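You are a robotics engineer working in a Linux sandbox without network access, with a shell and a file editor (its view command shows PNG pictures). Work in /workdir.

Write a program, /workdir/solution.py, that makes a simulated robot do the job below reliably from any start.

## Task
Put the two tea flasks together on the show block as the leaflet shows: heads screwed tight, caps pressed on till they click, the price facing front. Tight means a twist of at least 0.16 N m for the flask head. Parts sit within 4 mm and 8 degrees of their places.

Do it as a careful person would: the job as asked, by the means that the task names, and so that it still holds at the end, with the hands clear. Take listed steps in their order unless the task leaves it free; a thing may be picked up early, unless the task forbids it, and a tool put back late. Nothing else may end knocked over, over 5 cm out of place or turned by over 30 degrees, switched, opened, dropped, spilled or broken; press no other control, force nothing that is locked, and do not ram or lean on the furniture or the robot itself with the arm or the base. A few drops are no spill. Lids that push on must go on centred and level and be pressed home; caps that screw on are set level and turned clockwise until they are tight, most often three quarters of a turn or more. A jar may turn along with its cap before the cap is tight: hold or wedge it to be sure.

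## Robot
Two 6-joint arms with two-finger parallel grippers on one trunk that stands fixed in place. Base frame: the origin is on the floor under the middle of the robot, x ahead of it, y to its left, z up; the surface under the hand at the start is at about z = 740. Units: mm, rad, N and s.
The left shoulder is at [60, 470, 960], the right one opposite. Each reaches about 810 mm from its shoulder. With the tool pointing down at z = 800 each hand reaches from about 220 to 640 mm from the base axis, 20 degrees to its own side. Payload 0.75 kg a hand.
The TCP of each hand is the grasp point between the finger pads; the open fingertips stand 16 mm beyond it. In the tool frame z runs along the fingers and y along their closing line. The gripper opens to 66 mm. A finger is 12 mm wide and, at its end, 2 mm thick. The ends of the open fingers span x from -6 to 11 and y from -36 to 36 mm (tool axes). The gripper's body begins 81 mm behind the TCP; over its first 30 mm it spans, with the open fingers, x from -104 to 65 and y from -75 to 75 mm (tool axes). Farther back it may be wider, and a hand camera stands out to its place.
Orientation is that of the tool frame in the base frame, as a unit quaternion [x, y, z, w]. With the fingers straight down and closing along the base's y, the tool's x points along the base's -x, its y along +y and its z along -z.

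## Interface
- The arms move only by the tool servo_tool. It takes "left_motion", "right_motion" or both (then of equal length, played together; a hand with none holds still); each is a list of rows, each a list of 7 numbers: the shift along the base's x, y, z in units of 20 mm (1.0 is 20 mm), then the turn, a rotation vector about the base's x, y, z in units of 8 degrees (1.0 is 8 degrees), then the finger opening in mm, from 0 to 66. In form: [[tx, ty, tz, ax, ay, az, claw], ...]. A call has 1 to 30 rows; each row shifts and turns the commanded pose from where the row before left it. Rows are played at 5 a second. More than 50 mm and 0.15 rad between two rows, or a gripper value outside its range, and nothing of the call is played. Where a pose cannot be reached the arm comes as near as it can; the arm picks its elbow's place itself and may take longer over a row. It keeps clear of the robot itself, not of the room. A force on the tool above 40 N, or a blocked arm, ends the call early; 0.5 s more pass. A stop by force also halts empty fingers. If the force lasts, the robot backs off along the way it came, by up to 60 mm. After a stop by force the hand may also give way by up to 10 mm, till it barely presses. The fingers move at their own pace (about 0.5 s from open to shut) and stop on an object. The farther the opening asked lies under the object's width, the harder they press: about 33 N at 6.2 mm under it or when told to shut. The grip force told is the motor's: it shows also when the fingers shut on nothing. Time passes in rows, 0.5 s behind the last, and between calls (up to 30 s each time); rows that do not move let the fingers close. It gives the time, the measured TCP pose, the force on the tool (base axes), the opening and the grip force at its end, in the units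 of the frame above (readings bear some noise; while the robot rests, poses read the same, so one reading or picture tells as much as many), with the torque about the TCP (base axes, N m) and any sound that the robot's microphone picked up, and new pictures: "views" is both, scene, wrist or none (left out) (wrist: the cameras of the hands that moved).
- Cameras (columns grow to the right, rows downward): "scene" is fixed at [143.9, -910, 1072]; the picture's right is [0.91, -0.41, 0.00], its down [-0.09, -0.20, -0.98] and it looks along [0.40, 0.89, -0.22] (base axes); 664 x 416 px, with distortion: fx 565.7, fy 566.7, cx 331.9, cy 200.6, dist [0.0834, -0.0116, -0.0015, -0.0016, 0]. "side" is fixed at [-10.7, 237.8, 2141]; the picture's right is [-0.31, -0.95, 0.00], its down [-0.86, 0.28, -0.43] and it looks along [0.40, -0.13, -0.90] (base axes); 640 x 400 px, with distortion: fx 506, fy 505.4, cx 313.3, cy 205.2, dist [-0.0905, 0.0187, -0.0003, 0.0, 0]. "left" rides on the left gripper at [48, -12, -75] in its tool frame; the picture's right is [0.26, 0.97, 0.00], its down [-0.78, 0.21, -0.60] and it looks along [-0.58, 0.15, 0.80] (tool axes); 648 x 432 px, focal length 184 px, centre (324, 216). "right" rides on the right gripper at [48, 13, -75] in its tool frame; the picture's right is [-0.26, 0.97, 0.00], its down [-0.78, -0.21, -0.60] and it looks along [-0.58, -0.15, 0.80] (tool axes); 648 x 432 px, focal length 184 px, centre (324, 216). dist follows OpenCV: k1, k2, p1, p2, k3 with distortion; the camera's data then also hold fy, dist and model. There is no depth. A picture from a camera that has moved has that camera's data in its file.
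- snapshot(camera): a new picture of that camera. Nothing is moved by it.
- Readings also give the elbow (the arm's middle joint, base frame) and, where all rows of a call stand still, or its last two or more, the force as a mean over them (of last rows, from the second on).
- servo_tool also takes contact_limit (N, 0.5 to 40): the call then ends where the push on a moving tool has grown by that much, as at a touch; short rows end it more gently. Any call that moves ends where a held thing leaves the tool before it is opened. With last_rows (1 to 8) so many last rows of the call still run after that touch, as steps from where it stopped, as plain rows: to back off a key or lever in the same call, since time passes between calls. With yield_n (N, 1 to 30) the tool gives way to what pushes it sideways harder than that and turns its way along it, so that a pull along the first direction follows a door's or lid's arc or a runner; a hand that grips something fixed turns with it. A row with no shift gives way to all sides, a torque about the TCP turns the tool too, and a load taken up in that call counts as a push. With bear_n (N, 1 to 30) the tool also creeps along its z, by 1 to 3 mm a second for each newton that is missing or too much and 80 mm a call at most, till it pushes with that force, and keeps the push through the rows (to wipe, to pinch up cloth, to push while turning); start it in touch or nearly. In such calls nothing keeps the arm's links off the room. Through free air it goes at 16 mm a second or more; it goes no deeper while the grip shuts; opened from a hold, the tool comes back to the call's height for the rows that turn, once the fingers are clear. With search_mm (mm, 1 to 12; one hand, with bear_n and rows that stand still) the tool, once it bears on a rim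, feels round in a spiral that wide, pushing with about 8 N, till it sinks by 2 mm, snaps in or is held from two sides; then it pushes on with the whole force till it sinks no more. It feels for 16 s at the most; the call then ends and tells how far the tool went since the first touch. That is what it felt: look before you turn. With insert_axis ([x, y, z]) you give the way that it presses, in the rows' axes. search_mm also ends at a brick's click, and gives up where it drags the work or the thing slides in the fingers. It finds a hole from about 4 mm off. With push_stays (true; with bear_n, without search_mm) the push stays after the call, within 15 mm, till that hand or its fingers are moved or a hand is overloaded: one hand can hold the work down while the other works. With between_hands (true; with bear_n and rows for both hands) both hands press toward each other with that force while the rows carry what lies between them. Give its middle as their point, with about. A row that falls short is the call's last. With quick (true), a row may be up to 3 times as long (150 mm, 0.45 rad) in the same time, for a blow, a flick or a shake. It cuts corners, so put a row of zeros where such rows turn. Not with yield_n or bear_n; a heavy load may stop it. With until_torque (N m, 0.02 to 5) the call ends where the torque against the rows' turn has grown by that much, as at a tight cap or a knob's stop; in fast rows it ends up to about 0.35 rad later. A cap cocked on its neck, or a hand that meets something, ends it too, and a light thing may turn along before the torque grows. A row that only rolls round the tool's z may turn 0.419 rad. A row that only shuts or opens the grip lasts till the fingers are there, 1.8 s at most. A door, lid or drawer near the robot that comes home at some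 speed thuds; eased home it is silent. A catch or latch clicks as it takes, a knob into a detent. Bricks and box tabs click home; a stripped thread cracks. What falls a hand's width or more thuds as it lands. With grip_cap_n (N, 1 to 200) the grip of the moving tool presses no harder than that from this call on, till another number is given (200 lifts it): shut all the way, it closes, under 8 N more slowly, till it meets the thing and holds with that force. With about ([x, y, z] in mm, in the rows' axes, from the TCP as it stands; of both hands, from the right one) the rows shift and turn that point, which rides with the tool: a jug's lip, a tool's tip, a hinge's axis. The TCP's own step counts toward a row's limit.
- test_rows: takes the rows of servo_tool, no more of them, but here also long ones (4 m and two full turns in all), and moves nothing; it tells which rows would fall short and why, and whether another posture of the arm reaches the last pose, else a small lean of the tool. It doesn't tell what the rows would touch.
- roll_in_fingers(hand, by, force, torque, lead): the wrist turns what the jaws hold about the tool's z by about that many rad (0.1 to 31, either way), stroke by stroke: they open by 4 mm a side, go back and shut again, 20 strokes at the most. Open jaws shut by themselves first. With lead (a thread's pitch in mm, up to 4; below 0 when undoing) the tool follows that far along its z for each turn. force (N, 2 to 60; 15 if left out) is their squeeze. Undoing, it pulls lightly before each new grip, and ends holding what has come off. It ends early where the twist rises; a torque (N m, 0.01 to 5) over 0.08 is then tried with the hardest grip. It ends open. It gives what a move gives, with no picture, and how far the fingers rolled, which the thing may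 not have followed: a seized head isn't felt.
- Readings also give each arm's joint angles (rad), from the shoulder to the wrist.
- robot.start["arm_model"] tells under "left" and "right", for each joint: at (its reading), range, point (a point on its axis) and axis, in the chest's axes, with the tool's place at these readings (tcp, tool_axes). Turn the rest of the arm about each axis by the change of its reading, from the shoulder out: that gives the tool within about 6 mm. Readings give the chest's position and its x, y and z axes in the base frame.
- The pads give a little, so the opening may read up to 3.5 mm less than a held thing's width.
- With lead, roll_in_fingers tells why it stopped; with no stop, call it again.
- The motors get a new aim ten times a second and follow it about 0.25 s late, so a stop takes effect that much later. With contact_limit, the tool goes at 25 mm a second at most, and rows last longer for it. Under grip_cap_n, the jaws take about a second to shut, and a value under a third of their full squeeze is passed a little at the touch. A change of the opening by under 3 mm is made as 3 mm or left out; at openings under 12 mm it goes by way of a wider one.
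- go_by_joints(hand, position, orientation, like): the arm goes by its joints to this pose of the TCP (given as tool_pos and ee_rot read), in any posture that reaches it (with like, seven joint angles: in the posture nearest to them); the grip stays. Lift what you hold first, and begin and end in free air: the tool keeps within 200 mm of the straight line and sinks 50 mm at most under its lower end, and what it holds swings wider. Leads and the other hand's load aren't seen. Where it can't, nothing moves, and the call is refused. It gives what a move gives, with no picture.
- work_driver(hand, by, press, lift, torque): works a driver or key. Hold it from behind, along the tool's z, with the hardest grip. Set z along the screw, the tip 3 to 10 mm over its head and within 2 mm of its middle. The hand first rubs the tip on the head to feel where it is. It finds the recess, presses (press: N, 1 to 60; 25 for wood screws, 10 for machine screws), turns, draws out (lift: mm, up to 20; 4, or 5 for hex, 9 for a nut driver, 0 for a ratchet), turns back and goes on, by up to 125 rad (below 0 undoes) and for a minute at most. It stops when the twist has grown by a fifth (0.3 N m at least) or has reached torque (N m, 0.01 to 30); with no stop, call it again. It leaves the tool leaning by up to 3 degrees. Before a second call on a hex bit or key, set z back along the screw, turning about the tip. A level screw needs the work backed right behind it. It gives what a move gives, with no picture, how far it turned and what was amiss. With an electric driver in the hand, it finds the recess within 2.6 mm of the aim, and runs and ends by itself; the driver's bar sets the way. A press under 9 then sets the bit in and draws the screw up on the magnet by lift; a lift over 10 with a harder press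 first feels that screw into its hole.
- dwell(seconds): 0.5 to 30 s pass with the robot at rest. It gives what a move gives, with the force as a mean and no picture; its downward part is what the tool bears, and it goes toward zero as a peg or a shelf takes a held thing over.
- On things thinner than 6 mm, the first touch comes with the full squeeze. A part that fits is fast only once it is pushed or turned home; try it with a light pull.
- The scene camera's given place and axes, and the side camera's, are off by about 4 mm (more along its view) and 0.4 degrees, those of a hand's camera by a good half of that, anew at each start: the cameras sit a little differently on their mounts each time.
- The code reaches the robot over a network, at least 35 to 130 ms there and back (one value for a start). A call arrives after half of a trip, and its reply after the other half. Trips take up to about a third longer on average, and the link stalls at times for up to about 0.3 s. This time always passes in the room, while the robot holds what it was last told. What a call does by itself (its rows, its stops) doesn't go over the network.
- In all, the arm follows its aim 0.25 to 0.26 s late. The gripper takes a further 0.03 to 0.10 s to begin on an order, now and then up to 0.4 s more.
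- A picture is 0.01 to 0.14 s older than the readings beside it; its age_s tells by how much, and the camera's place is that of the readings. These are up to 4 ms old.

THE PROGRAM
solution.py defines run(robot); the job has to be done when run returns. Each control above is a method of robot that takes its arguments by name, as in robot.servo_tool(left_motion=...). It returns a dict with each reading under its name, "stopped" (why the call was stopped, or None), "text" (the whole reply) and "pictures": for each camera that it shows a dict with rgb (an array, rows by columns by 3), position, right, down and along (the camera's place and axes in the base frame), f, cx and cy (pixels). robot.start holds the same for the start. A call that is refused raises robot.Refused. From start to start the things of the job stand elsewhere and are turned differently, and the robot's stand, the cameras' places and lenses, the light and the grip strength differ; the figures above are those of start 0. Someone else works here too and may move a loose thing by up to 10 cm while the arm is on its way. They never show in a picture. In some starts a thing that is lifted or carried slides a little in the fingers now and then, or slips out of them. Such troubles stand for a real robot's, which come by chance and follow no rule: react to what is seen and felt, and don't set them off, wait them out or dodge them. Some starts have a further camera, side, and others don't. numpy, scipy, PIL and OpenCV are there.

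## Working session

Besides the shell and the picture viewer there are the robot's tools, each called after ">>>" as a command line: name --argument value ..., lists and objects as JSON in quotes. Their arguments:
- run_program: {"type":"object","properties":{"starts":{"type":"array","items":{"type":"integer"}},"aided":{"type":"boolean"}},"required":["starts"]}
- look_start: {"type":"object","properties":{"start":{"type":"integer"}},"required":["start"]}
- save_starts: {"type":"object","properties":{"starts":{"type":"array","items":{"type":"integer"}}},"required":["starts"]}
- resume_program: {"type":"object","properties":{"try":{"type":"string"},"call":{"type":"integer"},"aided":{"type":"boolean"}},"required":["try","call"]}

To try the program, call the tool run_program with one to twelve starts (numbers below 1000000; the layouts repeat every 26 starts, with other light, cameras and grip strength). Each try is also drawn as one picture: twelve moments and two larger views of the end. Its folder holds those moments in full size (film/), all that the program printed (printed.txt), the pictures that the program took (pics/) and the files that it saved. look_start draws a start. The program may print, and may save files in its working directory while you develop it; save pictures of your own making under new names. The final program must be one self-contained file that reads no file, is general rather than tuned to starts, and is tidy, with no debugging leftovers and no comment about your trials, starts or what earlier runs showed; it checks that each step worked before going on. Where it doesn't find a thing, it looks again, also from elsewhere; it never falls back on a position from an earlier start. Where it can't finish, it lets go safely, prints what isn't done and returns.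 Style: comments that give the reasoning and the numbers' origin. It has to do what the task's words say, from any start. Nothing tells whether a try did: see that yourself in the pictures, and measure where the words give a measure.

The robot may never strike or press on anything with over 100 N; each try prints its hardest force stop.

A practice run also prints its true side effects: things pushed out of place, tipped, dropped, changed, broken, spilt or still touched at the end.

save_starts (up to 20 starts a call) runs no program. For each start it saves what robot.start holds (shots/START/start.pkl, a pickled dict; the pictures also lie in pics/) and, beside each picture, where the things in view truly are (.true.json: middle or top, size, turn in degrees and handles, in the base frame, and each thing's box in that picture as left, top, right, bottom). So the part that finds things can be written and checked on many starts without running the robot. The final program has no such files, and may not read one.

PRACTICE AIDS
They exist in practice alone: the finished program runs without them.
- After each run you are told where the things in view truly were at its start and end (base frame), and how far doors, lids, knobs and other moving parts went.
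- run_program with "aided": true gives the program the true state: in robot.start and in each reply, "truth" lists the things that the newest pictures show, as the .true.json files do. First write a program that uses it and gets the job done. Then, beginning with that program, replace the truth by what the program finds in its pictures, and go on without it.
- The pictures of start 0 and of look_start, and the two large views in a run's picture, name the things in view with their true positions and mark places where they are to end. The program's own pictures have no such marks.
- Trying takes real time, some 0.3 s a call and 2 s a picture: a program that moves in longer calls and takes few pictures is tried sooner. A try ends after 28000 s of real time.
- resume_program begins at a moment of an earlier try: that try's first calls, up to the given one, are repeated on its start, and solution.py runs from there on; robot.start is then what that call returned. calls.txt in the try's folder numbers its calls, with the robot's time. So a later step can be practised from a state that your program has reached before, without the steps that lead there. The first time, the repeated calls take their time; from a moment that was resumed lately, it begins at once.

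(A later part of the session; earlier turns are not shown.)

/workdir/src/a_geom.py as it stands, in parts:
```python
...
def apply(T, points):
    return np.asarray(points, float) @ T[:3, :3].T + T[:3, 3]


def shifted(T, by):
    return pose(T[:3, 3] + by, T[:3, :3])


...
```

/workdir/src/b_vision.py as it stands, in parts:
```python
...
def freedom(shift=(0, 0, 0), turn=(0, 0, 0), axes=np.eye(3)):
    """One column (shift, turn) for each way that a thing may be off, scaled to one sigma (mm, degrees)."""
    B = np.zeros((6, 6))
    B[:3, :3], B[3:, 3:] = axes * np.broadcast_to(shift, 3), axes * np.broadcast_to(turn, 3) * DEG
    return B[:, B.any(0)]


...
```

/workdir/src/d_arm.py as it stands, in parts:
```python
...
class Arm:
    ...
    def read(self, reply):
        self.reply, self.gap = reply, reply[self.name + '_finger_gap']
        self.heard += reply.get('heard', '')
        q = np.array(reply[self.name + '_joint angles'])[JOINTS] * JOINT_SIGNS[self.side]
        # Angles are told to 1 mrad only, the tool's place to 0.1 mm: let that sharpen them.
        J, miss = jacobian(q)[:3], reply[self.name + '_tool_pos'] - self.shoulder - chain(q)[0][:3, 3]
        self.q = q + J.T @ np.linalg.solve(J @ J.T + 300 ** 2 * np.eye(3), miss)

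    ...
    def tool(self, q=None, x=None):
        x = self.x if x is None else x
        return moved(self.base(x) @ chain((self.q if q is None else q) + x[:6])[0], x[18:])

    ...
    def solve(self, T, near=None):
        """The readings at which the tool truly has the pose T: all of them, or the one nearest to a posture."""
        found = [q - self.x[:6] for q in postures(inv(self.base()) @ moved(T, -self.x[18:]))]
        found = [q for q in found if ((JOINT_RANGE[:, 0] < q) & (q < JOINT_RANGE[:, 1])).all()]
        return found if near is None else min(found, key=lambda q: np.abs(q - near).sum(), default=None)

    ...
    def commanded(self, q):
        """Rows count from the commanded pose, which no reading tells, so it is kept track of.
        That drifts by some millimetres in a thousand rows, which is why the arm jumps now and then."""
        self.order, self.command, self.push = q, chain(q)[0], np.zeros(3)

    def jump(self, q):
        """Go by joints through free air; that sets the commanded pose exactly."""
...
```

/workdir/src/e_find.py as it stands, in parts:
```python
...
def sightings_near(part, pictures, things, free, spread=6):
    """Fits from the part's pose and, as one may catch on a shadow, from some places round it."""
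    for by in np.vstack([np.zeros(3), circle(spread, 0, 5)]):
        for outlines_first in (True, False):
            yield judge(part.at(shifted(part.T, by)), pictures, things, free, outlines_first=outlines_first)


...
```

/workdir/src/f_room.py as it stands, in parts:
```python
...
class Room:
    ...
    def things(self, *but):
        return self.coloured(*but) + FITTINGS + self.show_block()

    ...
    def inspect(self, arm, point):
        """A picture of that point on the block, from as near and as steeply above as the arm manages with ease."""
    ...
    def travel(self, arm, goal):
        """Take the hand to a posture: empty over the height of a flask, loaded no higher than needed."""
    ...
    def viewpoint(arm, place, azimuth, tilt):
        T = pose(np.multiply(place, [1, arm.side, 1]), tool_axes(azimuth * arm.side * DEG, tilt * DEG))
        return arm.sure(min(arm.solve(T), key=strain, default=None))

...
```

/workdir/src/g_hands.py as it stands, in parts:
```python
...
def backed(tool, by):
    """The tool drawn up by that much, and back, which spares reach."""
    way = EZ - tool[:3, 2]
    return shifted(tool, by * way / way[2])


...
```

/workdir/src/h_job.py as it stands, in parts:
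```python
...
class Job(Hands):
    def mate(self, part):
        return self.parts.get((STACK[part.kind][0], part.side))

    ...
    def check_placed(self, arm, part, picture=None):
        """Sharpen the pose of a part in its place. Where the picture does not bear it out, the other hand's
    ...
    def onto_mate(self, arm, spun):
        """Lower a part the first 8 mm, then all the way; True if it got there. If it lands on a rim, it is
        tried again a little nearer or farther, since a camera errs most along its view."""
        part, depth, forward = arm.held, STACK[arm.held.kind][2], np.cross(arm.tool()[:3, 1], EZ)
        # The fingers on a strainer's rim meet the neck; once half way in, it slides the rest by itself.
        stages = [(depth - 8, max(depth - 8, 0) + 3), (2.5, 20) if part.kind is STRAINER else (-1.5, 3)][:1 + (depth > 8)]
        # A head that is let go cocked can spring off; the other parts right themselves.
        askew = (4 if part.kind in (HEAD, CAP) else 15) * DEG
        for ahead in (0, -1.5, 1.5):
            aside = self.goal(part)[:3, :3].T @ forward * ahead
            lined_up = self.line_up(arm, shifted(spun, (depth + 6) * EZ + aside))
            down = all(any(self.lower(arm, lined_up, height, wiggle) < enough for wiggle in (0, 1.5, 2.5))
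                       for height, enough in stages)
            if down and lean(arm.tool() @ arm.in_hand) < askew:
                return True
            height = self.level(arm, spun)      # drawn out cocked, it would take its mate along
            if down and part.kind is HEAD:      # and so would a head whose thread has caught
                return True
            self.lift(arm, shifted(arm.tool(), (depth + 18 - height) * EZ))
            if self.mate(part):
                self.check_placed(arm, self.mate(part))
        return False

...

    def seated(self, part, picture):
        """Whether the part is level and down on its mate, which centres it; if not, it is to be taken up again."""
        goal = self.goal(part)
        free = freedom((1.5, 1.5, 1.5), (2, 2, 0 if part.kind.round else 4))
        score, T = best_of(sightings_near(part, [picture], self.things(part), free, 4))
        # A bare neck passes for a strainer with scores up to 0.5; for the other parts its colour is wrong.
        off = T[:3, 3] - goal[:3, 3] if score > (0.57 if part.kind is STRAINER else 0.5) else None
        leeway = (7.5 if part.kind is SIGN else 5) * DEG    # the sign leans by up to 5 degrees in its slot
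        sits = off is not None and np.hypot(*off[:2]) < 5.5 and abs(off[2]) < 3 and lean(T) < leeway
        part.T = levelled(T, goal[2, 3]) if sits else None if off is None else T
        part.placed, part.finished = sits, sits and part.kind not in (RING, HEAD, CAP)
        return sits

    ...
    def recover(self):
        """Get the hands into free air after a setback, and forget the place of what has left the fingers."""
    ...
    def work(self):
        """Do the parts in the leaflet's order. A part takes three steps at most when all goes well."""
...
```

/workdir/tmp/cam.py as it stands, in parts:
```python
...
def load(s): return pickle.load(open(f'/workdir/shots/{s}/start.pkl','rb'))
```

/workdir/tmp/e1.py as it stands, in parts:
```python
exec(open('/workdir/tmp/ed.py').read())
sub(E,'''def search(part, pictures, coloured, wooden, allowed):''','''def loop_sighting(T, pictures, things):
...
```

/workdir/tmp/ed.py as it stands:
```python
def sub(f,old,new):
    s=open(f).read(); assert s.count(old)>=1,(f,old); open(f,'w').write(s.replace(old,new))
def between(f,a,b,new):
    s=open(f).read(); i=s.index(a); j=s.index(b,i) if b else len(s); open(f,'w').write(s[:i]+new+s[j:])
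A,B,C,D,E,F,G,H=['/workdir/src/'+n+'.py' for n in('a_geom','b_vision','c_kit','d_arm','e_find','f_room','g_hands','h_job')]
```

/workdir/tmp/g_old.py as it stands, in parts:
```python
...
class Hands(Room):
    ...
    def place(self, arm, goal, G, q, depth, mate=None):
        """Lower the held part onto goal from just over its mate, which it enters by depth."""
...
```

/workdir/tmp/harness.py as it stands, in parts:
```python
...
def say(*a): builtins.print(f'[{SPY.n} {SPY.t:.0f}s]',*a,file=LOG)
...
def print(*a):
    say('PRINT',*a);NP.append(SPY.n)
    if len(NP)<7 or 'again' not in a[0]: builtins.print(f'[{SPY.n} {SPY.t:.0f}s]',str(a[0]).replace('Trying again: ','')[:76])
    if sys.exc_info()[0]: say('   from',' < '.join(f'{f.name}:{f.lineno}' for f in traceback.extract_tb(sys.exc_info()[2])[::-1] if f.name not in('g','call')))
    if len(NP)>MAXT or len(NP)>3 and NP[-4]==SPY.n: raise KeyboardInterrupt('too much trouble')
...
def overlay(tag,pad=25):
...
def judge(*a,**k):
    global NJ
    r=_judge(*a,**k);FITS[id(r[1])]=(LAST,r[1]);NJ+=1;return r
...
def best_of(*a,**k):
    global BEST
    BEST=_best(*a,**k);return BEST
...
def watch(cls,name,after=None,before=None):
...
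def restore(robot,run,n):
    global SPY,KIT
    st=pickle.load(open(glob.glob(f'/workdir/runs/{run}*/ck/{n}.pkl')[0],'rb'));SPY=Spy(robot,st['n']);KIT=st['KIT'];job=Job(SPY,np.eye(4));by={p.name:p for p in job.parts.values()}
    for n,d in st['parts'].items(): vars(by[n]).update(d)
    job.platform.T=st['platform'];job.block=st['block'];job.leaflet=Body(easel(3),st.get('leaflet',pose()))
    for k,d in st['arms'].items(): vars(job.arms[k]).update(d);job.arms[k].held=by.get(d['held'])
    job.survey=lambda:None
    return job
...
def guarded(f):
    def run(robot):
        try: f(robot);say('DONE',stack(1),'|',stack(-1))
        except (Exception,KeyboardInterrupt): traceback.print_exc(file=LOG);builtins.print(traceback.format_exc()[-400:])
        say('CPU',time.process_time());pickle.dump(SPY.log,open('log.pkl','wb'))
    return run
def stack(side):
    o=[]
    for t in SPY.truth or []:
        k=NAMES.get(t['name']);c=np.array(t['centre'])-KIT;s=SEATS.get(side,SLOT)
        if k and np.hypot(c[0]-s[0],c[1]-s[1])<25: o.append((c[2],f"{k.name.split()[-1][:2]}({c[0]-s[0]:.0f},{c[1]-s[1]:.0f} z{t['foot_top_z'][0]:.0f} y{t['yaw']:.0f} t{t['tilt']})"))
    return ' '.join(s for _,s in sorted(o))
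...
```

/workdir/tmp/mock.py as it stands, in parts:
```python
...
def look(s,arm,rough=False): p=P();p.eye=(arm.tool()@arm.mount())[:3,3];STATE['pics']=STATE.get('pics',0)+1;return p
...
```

```bash
cd /workdir; python3 - <<'E'
exec(open('/workdir/tmp/ed.py').read())
sub(H,"""        # The fingers on a strainer's rim meet the neck; once half way in, it slides the rest by itself.
        stages = [(depth - 8, max(depth - 8, 0) + 3), (2.5, 20) if part.kind is STRAINER else (-1.5, 3)][:1 + (depth > 8)]
""","""        # The fingers on a strainer's rim meet the neck some 5 mm early; if it stops higher, it has caught inside.
        stages = [(depth - 8, max(depth - 8, 0) + 3), (2.5, 10) if part.kind is STRAINER else (-1.5, 3)][:1 + (depth > 8)]
""")
sub(H,"""            if down and part.kind is HEAD:      # and so would a head whose thread has caught
                return True
""","""            if down and part.kind is HEAD:      # and so would a head whose thread has caught
                return True
            if part.kind is STRAINER and height < 20:       # level and half way in, it slides the rest by itself
                return True
""")
between(H,"    def seated(self, part, picture):","        leeway = ",'''    def stuck(self, part, picture):
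        """The best (score, pose) for the part caught somewhere on its way down to its place."""
        free = freedom((1.5, 1.5, 2.5), (4, 4, 0 if part.kind.round else 4))
        return best_of(judge(part.at(shifted(self.goal(part), height * EZ)), [picture], self.things(part), free,
                             outlines_first=outlines_first)
                       for height in np.arange(5, STACK[part.kind][2], 5) for outlines_first in (True, False))

    def seated(self, part, picture):
        """Whether the part is level and down on its mate, which centres it; if not, it is to be taken up again."""
        goal = self.goal(part)
        free = freedom((1.5, 1.5, 1.5), (2, 2, 0 if part.kind.round else 4))
        score, T = best_of(sightings_near(part, [picture], self.things(part), free, 4))
        # A bare neck passes for a strainer with scores up to 0.5; for the other parts its colour is wrong.
        needed = 0.57 if part.kind is STRAINER else 0.5
        if score <= needed:
            (score, T), needed = self.stuck(part, picture), SURE
        off = T[:3, 3] - goal[:3, 3] if score > needed else None
''')
E
cat > solution.py <<'E'
exec(open('/workdir/tmp/harness.py').read())
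def _lo(s,r,n,arm,lined_up,height,wiggle=0): say('  lower',height,wiggle,'->',r,'F',arm.reply[arm.name+'_contact_force'],stack(arm.side))
watch(Job,'lower',_lo)
def _stop(s,part):
    if part.kind is STRAINER and part.side<0 or part.kind is HEAD: raise KeyboardInterrupt('enough')
watch(Job,'advance',before=_stop)
def go(robot):
    job=restore(robot,'044_start307',196)
    for a in job.arms.values(): a.read(robot.start);a.held=None
    arm=job.arms[1];arm.opening=58.;arm.commanded(arm.q)
    part=job.parts[STRAINER,1];part.offered=True
    for p in job.stack(1): p.T=shifted(p.T,np.array([1.5,-1,0]))
    part.T=job.goal(part)
    print('first',job.seated(part,job.look(arm)))
    arm.jump(arm.solve(backed(arm.tool(),15),arm.q))
    part.T=job.goal(part) if part.T is None else part.T
    pic=job.inspect(arm,part.middle);job.check_placed(arm,job.mate(part),pic)
    print('second',job.seated(part,pic))
    job.recover();job.work()
run=guarded(go)
E
```

```text
(no output)
```

>>> resume_program --try "043_start307" --call 226 --aided true

```text
start 307: the program ran to its end; ended at 542 s after 99 calls; force stops 0; side effects: none; picture: runs/046_start307/film.png
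truly, at the start (base frame, mm): flask boot middle [390.0, 398.0, 761.0], turned -1.0 degrees; tea flask middle [643.0, 200.0, 813.0], turned -90.0 degrees; tea strainer middle [603.0, 312.0, 773.0], turned 55.0 degrees; carry ring middle [484.0, 175.0, 759.0], turned 0.0 degrees; flask boot middle [386.0, -218.0, 761.0], turned 152.0 degrees; tea flask middle [643.0, -200.0, 813.0], turned -90.0 degrees; tea strainer middle [535.0, -483.0, 758.0], turned -174.0 degrees; carry ring middle [484.0, -175.0, 759.0], turned 0.0 degrees; price sign middle [428.0, 0.0, 772.0], turned -90.0 degrees; flask head middle [643.0, 380.0, 766.0], turned -90.0 degrees; spout cap middle [473.0, 370.0, 757.0], turned -90.0 degrees; flask head middle [643.0, -380.0, 766.0], turned -90.0 degrees; spout cap middle [487.0, -383.0, 757.0], turned -179.0 degrees; blue kit board middle [553.0, 0.0, 750.0], turned -90.0 degrees; show block middle [575.0, 0.0, 760.0], turned -90.0 degrees
truly, at the end (base frame, mm): flask boot middle [592.0, 60.0, 773.0], turned -31.0 degrees; tea flask middle [592.0, 59.0, 829.0], turned -99.0 degrees; tea strainer middle [592.0, 59.0, 877.0], turned 45.0 degrees; carry ring middle [592.0, 70.0, 879.0], turned 91.0 degrees; flask boot middle [592.0, -60.0, 773.0], turned 142.0 degrees; tea flask middle [593.0, -60.0, 829.0], turned -70.0 degrees; tea strainer middle [535.0, -483.0, 758.0], turned -174.0 degrees; carry ring middle [593.0, -72.0, 879.0], turned -90.0 degrees; price sign middle [428.0, 0.0, 772.0], turned -90.0 degrees; flask head middle [643.0, 380.0, 766.0], turned -90.0 degrees; spout cap middle [473.0, 370.0, 757.0], turned -90.0 degrees; flask head middle [643.0, -380.0, 766.0], turned -90.0 degrees; spout cap middle [487.0, -383.0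, 757.0], turned -179.0 degrees; show block middle [576.0, 0.0, 760.0], turned -90.0 degrees; blue kit board middle [553.0, 0.0, 750.0], turned -90.0 degrees; flask leaflet middle [838.0, -22.0, 873.0], turned -91.0 degrees
[197 0s] first
[200 393s] second
~^^
  File "/workdir/src/h_job.py", line 437, in work
    self.advance(part)
    ~~~~~~~~~~~~^^^^^^
  File "<string>", line 67, in g
  File "solution.py", line 5, in _stop
    if part.kind is STRAINER and part.side<0 or part.kind is HEAD: raise KeyboardInterrupt('enough')
                                                                   ^^^^^^^^^^^^^^^^^^^^^^^^^^^^^^^^^
KeyboardInterrupt: enough
```

```bash
cd /workdir; cut -c1-230 runs/046_start307/dev.txt | head -60
```

```text
[197 0s]  seated left strainer False 0.65/15 (array([-0.9, -2. , 12.6]), np.float64(4.2)) bo(1,-1 z760 y-31 t0) fl(1,-1 z764 y-98 t0) ri(1,9 z876 y92 t0) st(-0,-0 z866 y58 t6)
[197 0s] PRINT first False
[200 393s]  block 0.82 [-0.  -0.5  0. ] -0.01196948767920188 [(array([  0.5,   0. , 760. ]), -90.0)]
[200 393s]  inspect left [-103.5   83.4  130.7] 0.83
[200 393s]  rest left flask 0.6858089438683724 0.69/1 e-t [-0.4 -0.2  0. ] tilt 0/0 z764
[200 393s]  seated left strainer False 0.68/1 (array([-1.6, -0.6, 12.5]), np.float64(3.5)) bo(1,-1 z760 y-31 t0) fl(1,-1 z764 y-98 t0) ri(1,9 z876 y92 t0) st(-0,-0 z866 y58 t6)
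[200 393s] PRINT second False
[204 401s] == left strainer  [] pics 2
[204 401s]  plan left left strainer to [ 16.1  58.8 851.6] cost 0.2 tilt 35 world tilt 35 az -30 [-6.9  7.7  9.6  0.9  7.4 -1.9]
[206 406s]  rest left strainer 0.6203575720601835 0.62/2 e-t [-1.2 -0.6 -4. ] tilt 5/6 z866
[208 408s]  rest left strainer 0.6491827168337246 0.65/1 e-t [-1.3 -0.6 -3.2] tilt 5/6 z866
[209 412s]   settle 1 [ 0.6 -0.4 -1.5] [-0.1 -0.   0.1]
[211 413s]  rest left strainer 0.8084840416933402 0.81/1 e-t [-0.6 -0.7 -1.2] tilt 7/6 z866
[215 421s]  held  0.76/1 gap 39.7 pad [ 0.1  0.4 46.5] e-t [-1.4 -0.5 -0.8] tilt 6/6 z918
[215 421s] == left strainer  ['left'] pics 6
[217 423s]  held  0.80/1 gap 39.7 pad [-0.   0.4 46.6] e-t [-0.7  0.3 -1.3] tilt 0/0 z918
[217 423s]  rest left flask 0.5992084841038835 0.60/1 e-t [ 0.1 -0.3  0. ] tilt 0/0 z764
[219 425s]  held  0.81/1 gap 39.7 pad [-0.1  0.3 46.6] e-t [-0.5 -0.2 -0.9] tilt 0/0 z896
[219 425s]  rest left flask 0.645550140988903 0.65/1 e-t [ 0.2 -0.3  0. ] tilt 0/0 z764
[223 434s]   settle 4 [ 1.1 -0.7  1.4] [ 0.1 -0.  -0. ]
[224 434s]  held  0.80/1 gap 39.7 pad [-0.   0.4 46.6] e-t [-0.7 -0.4 -0.7] tilt 0/0 z899
[224 434s]  rest left flask 0.621922985733183 0.62/1 e-t [ 0.1 -0.3  0. ] tilt 0/0 z764
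[228 439s]   settle 4 [ 0.  -0.6  1.3] [ 0.1  0.  -0.1]
[229 439s]  held  0.81/1 gap 39.7 pad [-0.   0.4 46.6] e-t [-1.   0.1 -0.6] tilt 0/0 z899
[229 439s]  rest left flask 0.6284411298982621 0.63/1 e-t [ 0.1 -0.3  0. ] tilt 0/0 z764
[231 442s]  held  0.78/1 gap 39.7 pad [-0.3  0.3 46.7] e-t [-1.1 -0.1 -0.9] tilt 1/1 z892
[231 442s]   lower 34.0 0 -> 39.48043137072784 F [3.9, -3.5, 4.7] bo(1,-1 z760 y-31 t0) fl(1,-2 z764 y-99 t0) ri(1,9 z876 y91 t0) st(4,-3 z892 y47 t1)
[234 447s]  held  0.79/1 gap 39.7 pad [ 0.2  0.4 46.5] e-t [-1.  -0.2 -0.4] tilt 0/0 z889
[234 447s]   lower 34.0 1.5 -> 37.00183235231907 F [6.8, -4.7, -3.6] bo(1,-1 z760 y-31 t0) fl(1,-2 z764 y-99 t0) ri(2,9 z876 y91 t0) st(2,-2 z889 y47 t0)
[237 451s]  held  0.79/1 gap 39.7 pad [-0.3  0.3 46.7] e-t [-1.2  0.2 -1.3] tilt 1/1 z892
[237 451s]   lower 34.0 2.5 -> 40.07455537943474 F [20.5, -16.7, 1.5] bo(1,-1 z760 y-31 t0) fl(1,-2 z764 y-99 t0) ri(1,10 z876 y91 t0) st(2,-3 z892 y47 t1)
[241 459s]  block 0.86 [0.8 0.1 0. ] -0.054115180320490994 [(array([  0.5,   0. , 760. ]), -90.0)]
[241 459s]  inspect right [-146.  -151.1  212.2] 0.83
[241 459s]  rest left flask 0.748288718815853 0.75/1 e-t [-0.2  0.3  0. ] tilt 0/0 z764
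[244 464s]   look 0.81 [ 0.8 -0.2  1.5]
[244 464s]  held  0.78/1 gap 39.7 pad [-0.1  0.4 46.6] e-t [-0.3  0.  -3.2] tilt 1/1 z921
[244 464s]  rest left flask 0.5793987713270495 0.58/2 e-t [-0.4  1.6  0. ] tilt 0/0 z764
[246 466s]  held  0.80/1 gap 39.7 pad [-0.   0.3 46.6] e-t [-0.3  0.8 -1.3] tilt 0/0 z900
[246 466s]  rest left flask 0.644713825541302 0.64/1 e-t [1.  0.6 0. ] tilt 0/0 z764
[250 473s]   settle 4 [ 0.5 -1.2  2.8] [-0.4 -0.5 -0.1]
[251 473s]  held  0.82/1 gap 39.7 pad [-0.   0.4 46.6] e-t [-0.2  0.7 -1.4] tilt 1/1 z898
[251 473s]  rest left flask 0.6521272017577397 0.65/1 e-t [1.  0.4 0. ] tilt 0/0 z764
[255 482s]   settle 4 [ 0.1 -1.1  1.2] [-0.2  0.  -0.1]
[256 482s]  held  0.81/1 gap 39.7 pad [-0.1  0.3 46.6] e-t [-0.1  0.2 -1.5] tilt 0/0 z900
[256 482s]  rest left flask 0.658195880335118 0.66/1 e-t [1.2 0.3 0. ] tilt 0/0 z764
[257 483s]   settle 1 [-0.3 -0.6  1.1] [-0.1  0.  -0.1]
[259 485s]  held  0.78/1 gap 39.7 pad [-0.4  0.3 46.7] e-t [ 0.1  0.7 -1.1] tilt 1/1 z892
[259 485s]   lower 34.0 0 -> 39.293377965797504 F [4.1, -4.0, 4.9] bo(1,-1 z760 y-31 t0) fl(1,-2 z764 y-99 t0) ri(1,10 z876 y91 t0) st(3,-2 z892 y47 t1)
[262 490s]  held  0.79/1 gap 39.7 pad [ 0.1  0.4 46.5] e-t [-0.5  0.5 -0.8] tilt 0/0 z890
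[262 490s]   lower 34.0 1.5 -> 37.55231694760016 F [13.5, -10.9, -1.1] bo(1,-1 z760 y-31 t0) fl(1,-2 z764 y-99 t0) ri(1,10 z876 y91 t0) st(3,-1 z890 y47 t0)
[265 495s]  held  0.80/1 gap 39.7 pad [ 0.3  0.4 46.5] e-t [-0.5  1.2 -1. ] tilt 0/0 z890
[265 495s]   lower 34.0 2.5 -> 37.43363087666455 F [3.9, -3.1, -4.2] bo(1,-1 z760 y-31 t0) fl(1,-2 z764 y-99 t0) ri(1,10 z876 y91 t0) st(1,-1 z890 y47 t0)
[269 502s]  block 0.86 [0.8 0.2 0. ] -0.042933697170232175 [(array([  0.5,   0. , 760. ]), -90.0)]
[269 502s]  inspect right [-149.2 -149.2  213.9] 0.84
[269 502s]  rest left flask 0.7519500686535744 0.75/1 e-t [0.2 0.6 0. ] tilt 0/0 z764
[272 508s]  held  0.78/1 gap 39.7 pad [-0.2  0.3 46.6] e-t [ 0.5 -0.3 -3.5] tilt 1/1 z923
[272 508s]  rest left flask 0.5798631121460018 0.58/2 e-t [0.2 1.5 0. ] tilt 0/0 z764
[274 510s]  held  0.81/1 gap 39.7 pad [-0.1  0.3 46.6] e-t [ 0.7  0.9 -1.5] tilt 1/0 z900
[274 510s]  rest left flask 0.6319360391575177 0.63/1 e-t [1.3 0.5 0. ] tilt 0/0 z764
[278 520s]   settle 4 [ 0.8 -0.9  0.5] [-0.2 -0.1  0. ]
```

```bash
cd /workdir; cut -c1-230 runs/046_start307/dev.txt | sed -n 60,80p; diff -r src src_bak_042; python3 - <<'E'
import pickle,numpy as np
L=pickle.load(open('runs/046_start307/log.pkl','rb'))
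for n,name,k,r in L:
    if 215<=n<=238 and name!='snapshot':
        print(n,name,len(k.get('left_motion',[])),r['left_tool_pos'],r['left_contact_force'],np.round(r['left_joint angles'],3))
E
```

```text
[278 520s]   settle 4 [ 0.8 -0.9  0.5] [-0.2 -0.1  0. ]
[279 520s]  held  0.80/1 gap 39.7 pad [-0.1  0.3 46.6] e-t [ 0.6  0.4 -1.9] tilt 0/0 z900
[279 520s]  rest left flask 0.5996241382624553 0.60/1 e-t [1.5 0.4 0. ] tilt 0/0 z764
[283 525s]   settle 4 [ 1.9 -1.4  3.5] [-0.4 -0.3  0.1]
[284 525s]  held  0.81/1 gap 39.7 pad [-0.1  0.3 46.6] e-t [-0.1  0.5 -1.9] tilt 1/0 z897
[284 525s]  rest left flask 0.6282323425377727 0.63/1 e-t [1.5 0.4 0. ] tilt 0/0 z764
[288 532s]   settle 4 [-0.5 -1.3  0.4] [0. 0. 0.]
[290 534s]  held  0.79/1 gap 39.7 pad [ 0.1  0.4 46.5] e-t [-0.2  1.2 -1.5] tilt 0/1 z889
[290 534s]   lower 34.0 0 -> 35.909889764858804 F [1.9, -1.1, 4.6] bo(1,-1 z760 y-31 t0) fl(2,-2 z764 y-99 t0) ri(2,10 z875 y91 t0) st(4,-2 z889 y47 t1)
[292 539s]  held  0.80/1 gap 39.7 pad [ 0.2  0.4 46.5] e-t [-0.2  0.4 -1.2] tilt 0/0 z858
[292 539s]   lower 2.5 0 -> 5.199149132727712 F [8.0, -7.7, 7.9] bo(1,-1 z760 y-31 t1) fl(3,-2 z763 y-100 t2) ri(5,7 z875 y89 t2) st(5,-3 z858 y47 t0)
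[295 542s]  seated left strainer True 0.79/1 (array([-0.8,  0.8, -1.1]), np.float64(0.5)) bo(1,-0 z760 y-31 t0) fl(1,-1 z764 y-99 t0) st(1,-1 z852 y45 t0) ri(1,10 z876 y91 t0)
Traceback (most recent call last):
  File "<string>", line 113, in run
  File "solution.py", line 19, in go
    job.recover();job.work()
                  ~~~~~~~~^^
  File "/workdir/src/h_job.py", line 437, in work
    self.advance(part)
    ~~~~~~~~~~~~^^^^^^
  File "<string>", line 67, in g
diff -r src/h_job.py src_bak_042/h_job.py
125,126c125,126
<         # The fingers on a strainer's rim meet the neck some 5 mm early; if it stops higher, it has caught inside.
<         stages = [(depth - 8, max(depth - 8, 0) + 3), (2.5, 10) if part.kind is STRAINER else (-1.5, 3)][:1 + (depth > 8)]
---
>         # The fingers on a strainer's rim meet the neck; once half way in, it slides the rest by itself.
>         stages = [(depth - 8, max(depth - 8, 0) + 3), (2.5, 20) if part.kind is STRAINER else (-1.5, 3)][:1 + (depth > 8)]
139,140d138
<             if part.kind is STRAINER and height < 20:       # level and half way in, it slides the rest by itself
<                 return True
178,184d175
<     def stuck(self, part, picture):
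<         """The best (score, pose) for the part caught somewhere on its way down to its place."""
<         free = freedom((1.5, 1.5, 2.5), (4, 4, 0 if part.kind.round else 4))
<         return best_of(judge(part.at(shifted(self.goal(part), height * EZ)), [picture], self.things(part), free,
<                              outlines_first=outlines_first)
<                        for height in np.arange(5, STACK[part.kind][2], 5) for outlines_first in (True, False))
< 
191,194c182
<         needed = 0.57 if part.kind is STRAINER else 0.5
<         if score <= needed:
<             (score, T), needed = self.stuck(part, picture), SURE
<         off = T[:3, 3] - goal[:3, 3] if score > needed else None
---
>         off = T[:3, 3] - goal[:3, 3] if score > (0.57 if part.kind is STRAINER else 0.5) else None
216 servo_tool 5 [586.9, 51.9, 979.7] [-19.5, 15.4, -4.6] [ 0.668  0.745  0.     0.841  0.007  0.878 -0.07 ]
218 servo_tool 7 [587.8, 51.2, 957.3] [6.5, -4.6, 4.9] [ 0.67   0.761  0.     0.887 -0.002  0.82  -0.066]
220 servo_tool 13 [587.9, 49.2, 961.5] [6.1, -4.7, 5.0] [ 0.674  0.756  0.     0.89   0.     0.808 -0.066]
221 servo_tool 3 [586.7, 50.7, 959.0] [-1.2, 1.6, 1.7] [ 0.674  0.756  0.     0.892 -0.003  0.819 -0.066]
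222 servo_tool 3 [586.7, 50.7, 957.7] [-5.2, 4.9, -0.8] [ 0.674  0.756  0.     0.895 -0.003  0.813 -0.066]
223 servo_tool 13 [586.3, 51.1, 960.5] [7.8, -5.5, 4.8] [ 0.67   0.749  0.     0.902  0.005  0.81  -0.068]
225 servo_tool 3 [587.4, 50.9, 960.9] [-6.4, 6.4, 0.7] [ 0.67   0.75   0.     0.897  0.003  0.81  -0.066]
226 servo_tool 3 [587.2, 50.9, 960.5] [-15.8, 13.4, -2.5] [ 0.67   0.75   0.     0.897  0.003  0.812 -0.066]
227 servo_tool 3 [587.1, 50.8, 960.5] [-8.3, 5.4, 0.5] [ 0.67   0.75   0.     0.897  0.005  0.812 -0.066]
228 servo_tool 3 [587.2, 50.8, 960.4] [-13.3, 9.9, -2.0] [ 0.67   0.752  0.     0.895  0.005  0.812 -0.066]
230 servo_tool 8 [588.6, 49.9, 953.3] [3.9, -3.5, 4.7] [ 0.67   0.757  0.     0.913  0.005  0.78  -0.066]
232 servo_tool 4 [588.2, 50.3, 948.4] [7.1, -5.2, 3.7] [ 0.67   0.761  0.     0.92   0.005  0.777 -0.066]
233 servo_tool 14 [587.6, 50.3, 950.8] [6.8, -4.7, -3.6] [ 0.67   0.761  0.     0.913  0.005  0.789 -0.066]
235 servo_tool 3 [587.6, 50.2, 952.6] [11.2, -9.8, -2.5] [ 0.67   0.759  0.     0.909  0.003  0.791 -0.066]
236 servo_tool 14 [586.6, 50.2, 954.3] [20.5, -16.7, 1.5] [ 0.67   0.747  0.     0.929  0.009  0.773 -0.068]
238 servo_tool 3 [586.9, 51.2, 954.7] [-17.3, 14.5, -3.3] [ 0.67   0.75   0.     0.92   0.003  0.787 -0.068]
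```

```bash
cd /workdir; cat > solution.py <<'E'
exec(open('/workdir/tmp/harness.py').read())
def _lo(s,r,n,arm,lined_up,height,wiggle=0): say('  lower',arm.held and arm.held.name,height,wiggle,'->',r)
watch(Job,'lower',_lo)
TESTED=set()
def _empty(s,part):
    if part.name in TESTED or part.placed or any(a.held for a in s.arms.values()): return
    TESTED.add(part.name)
    arm=s.use(part.side or 1);keep=part.offered
    def test(tag,pic):
        part.offered=True
        sc,T=s.stuck(part,pic);part.offered=keep
        say('EMPTY',part.name,tag,f'{sc:.2f}',None if T is None else T[:3,3]-s.goal(part)[:3,3])
        if sc>0.55: overlay('empty')
    test('inspect',s.inspect(arm,apply(s.goal(part),part.kind.height/2*EZ)))
    if part.kind is STRAINER:
        for k in (2,4):
            s.travel(arm,s.viewpoint(arm,*VIEWS[k]));test(f'view{k}',s.look(arm))
watch(Job,'advance',before=_empty)
run=guarded(whole)
E
python3 -c "import solution"; rm -f dev.txt
```

```text
(no output)
```

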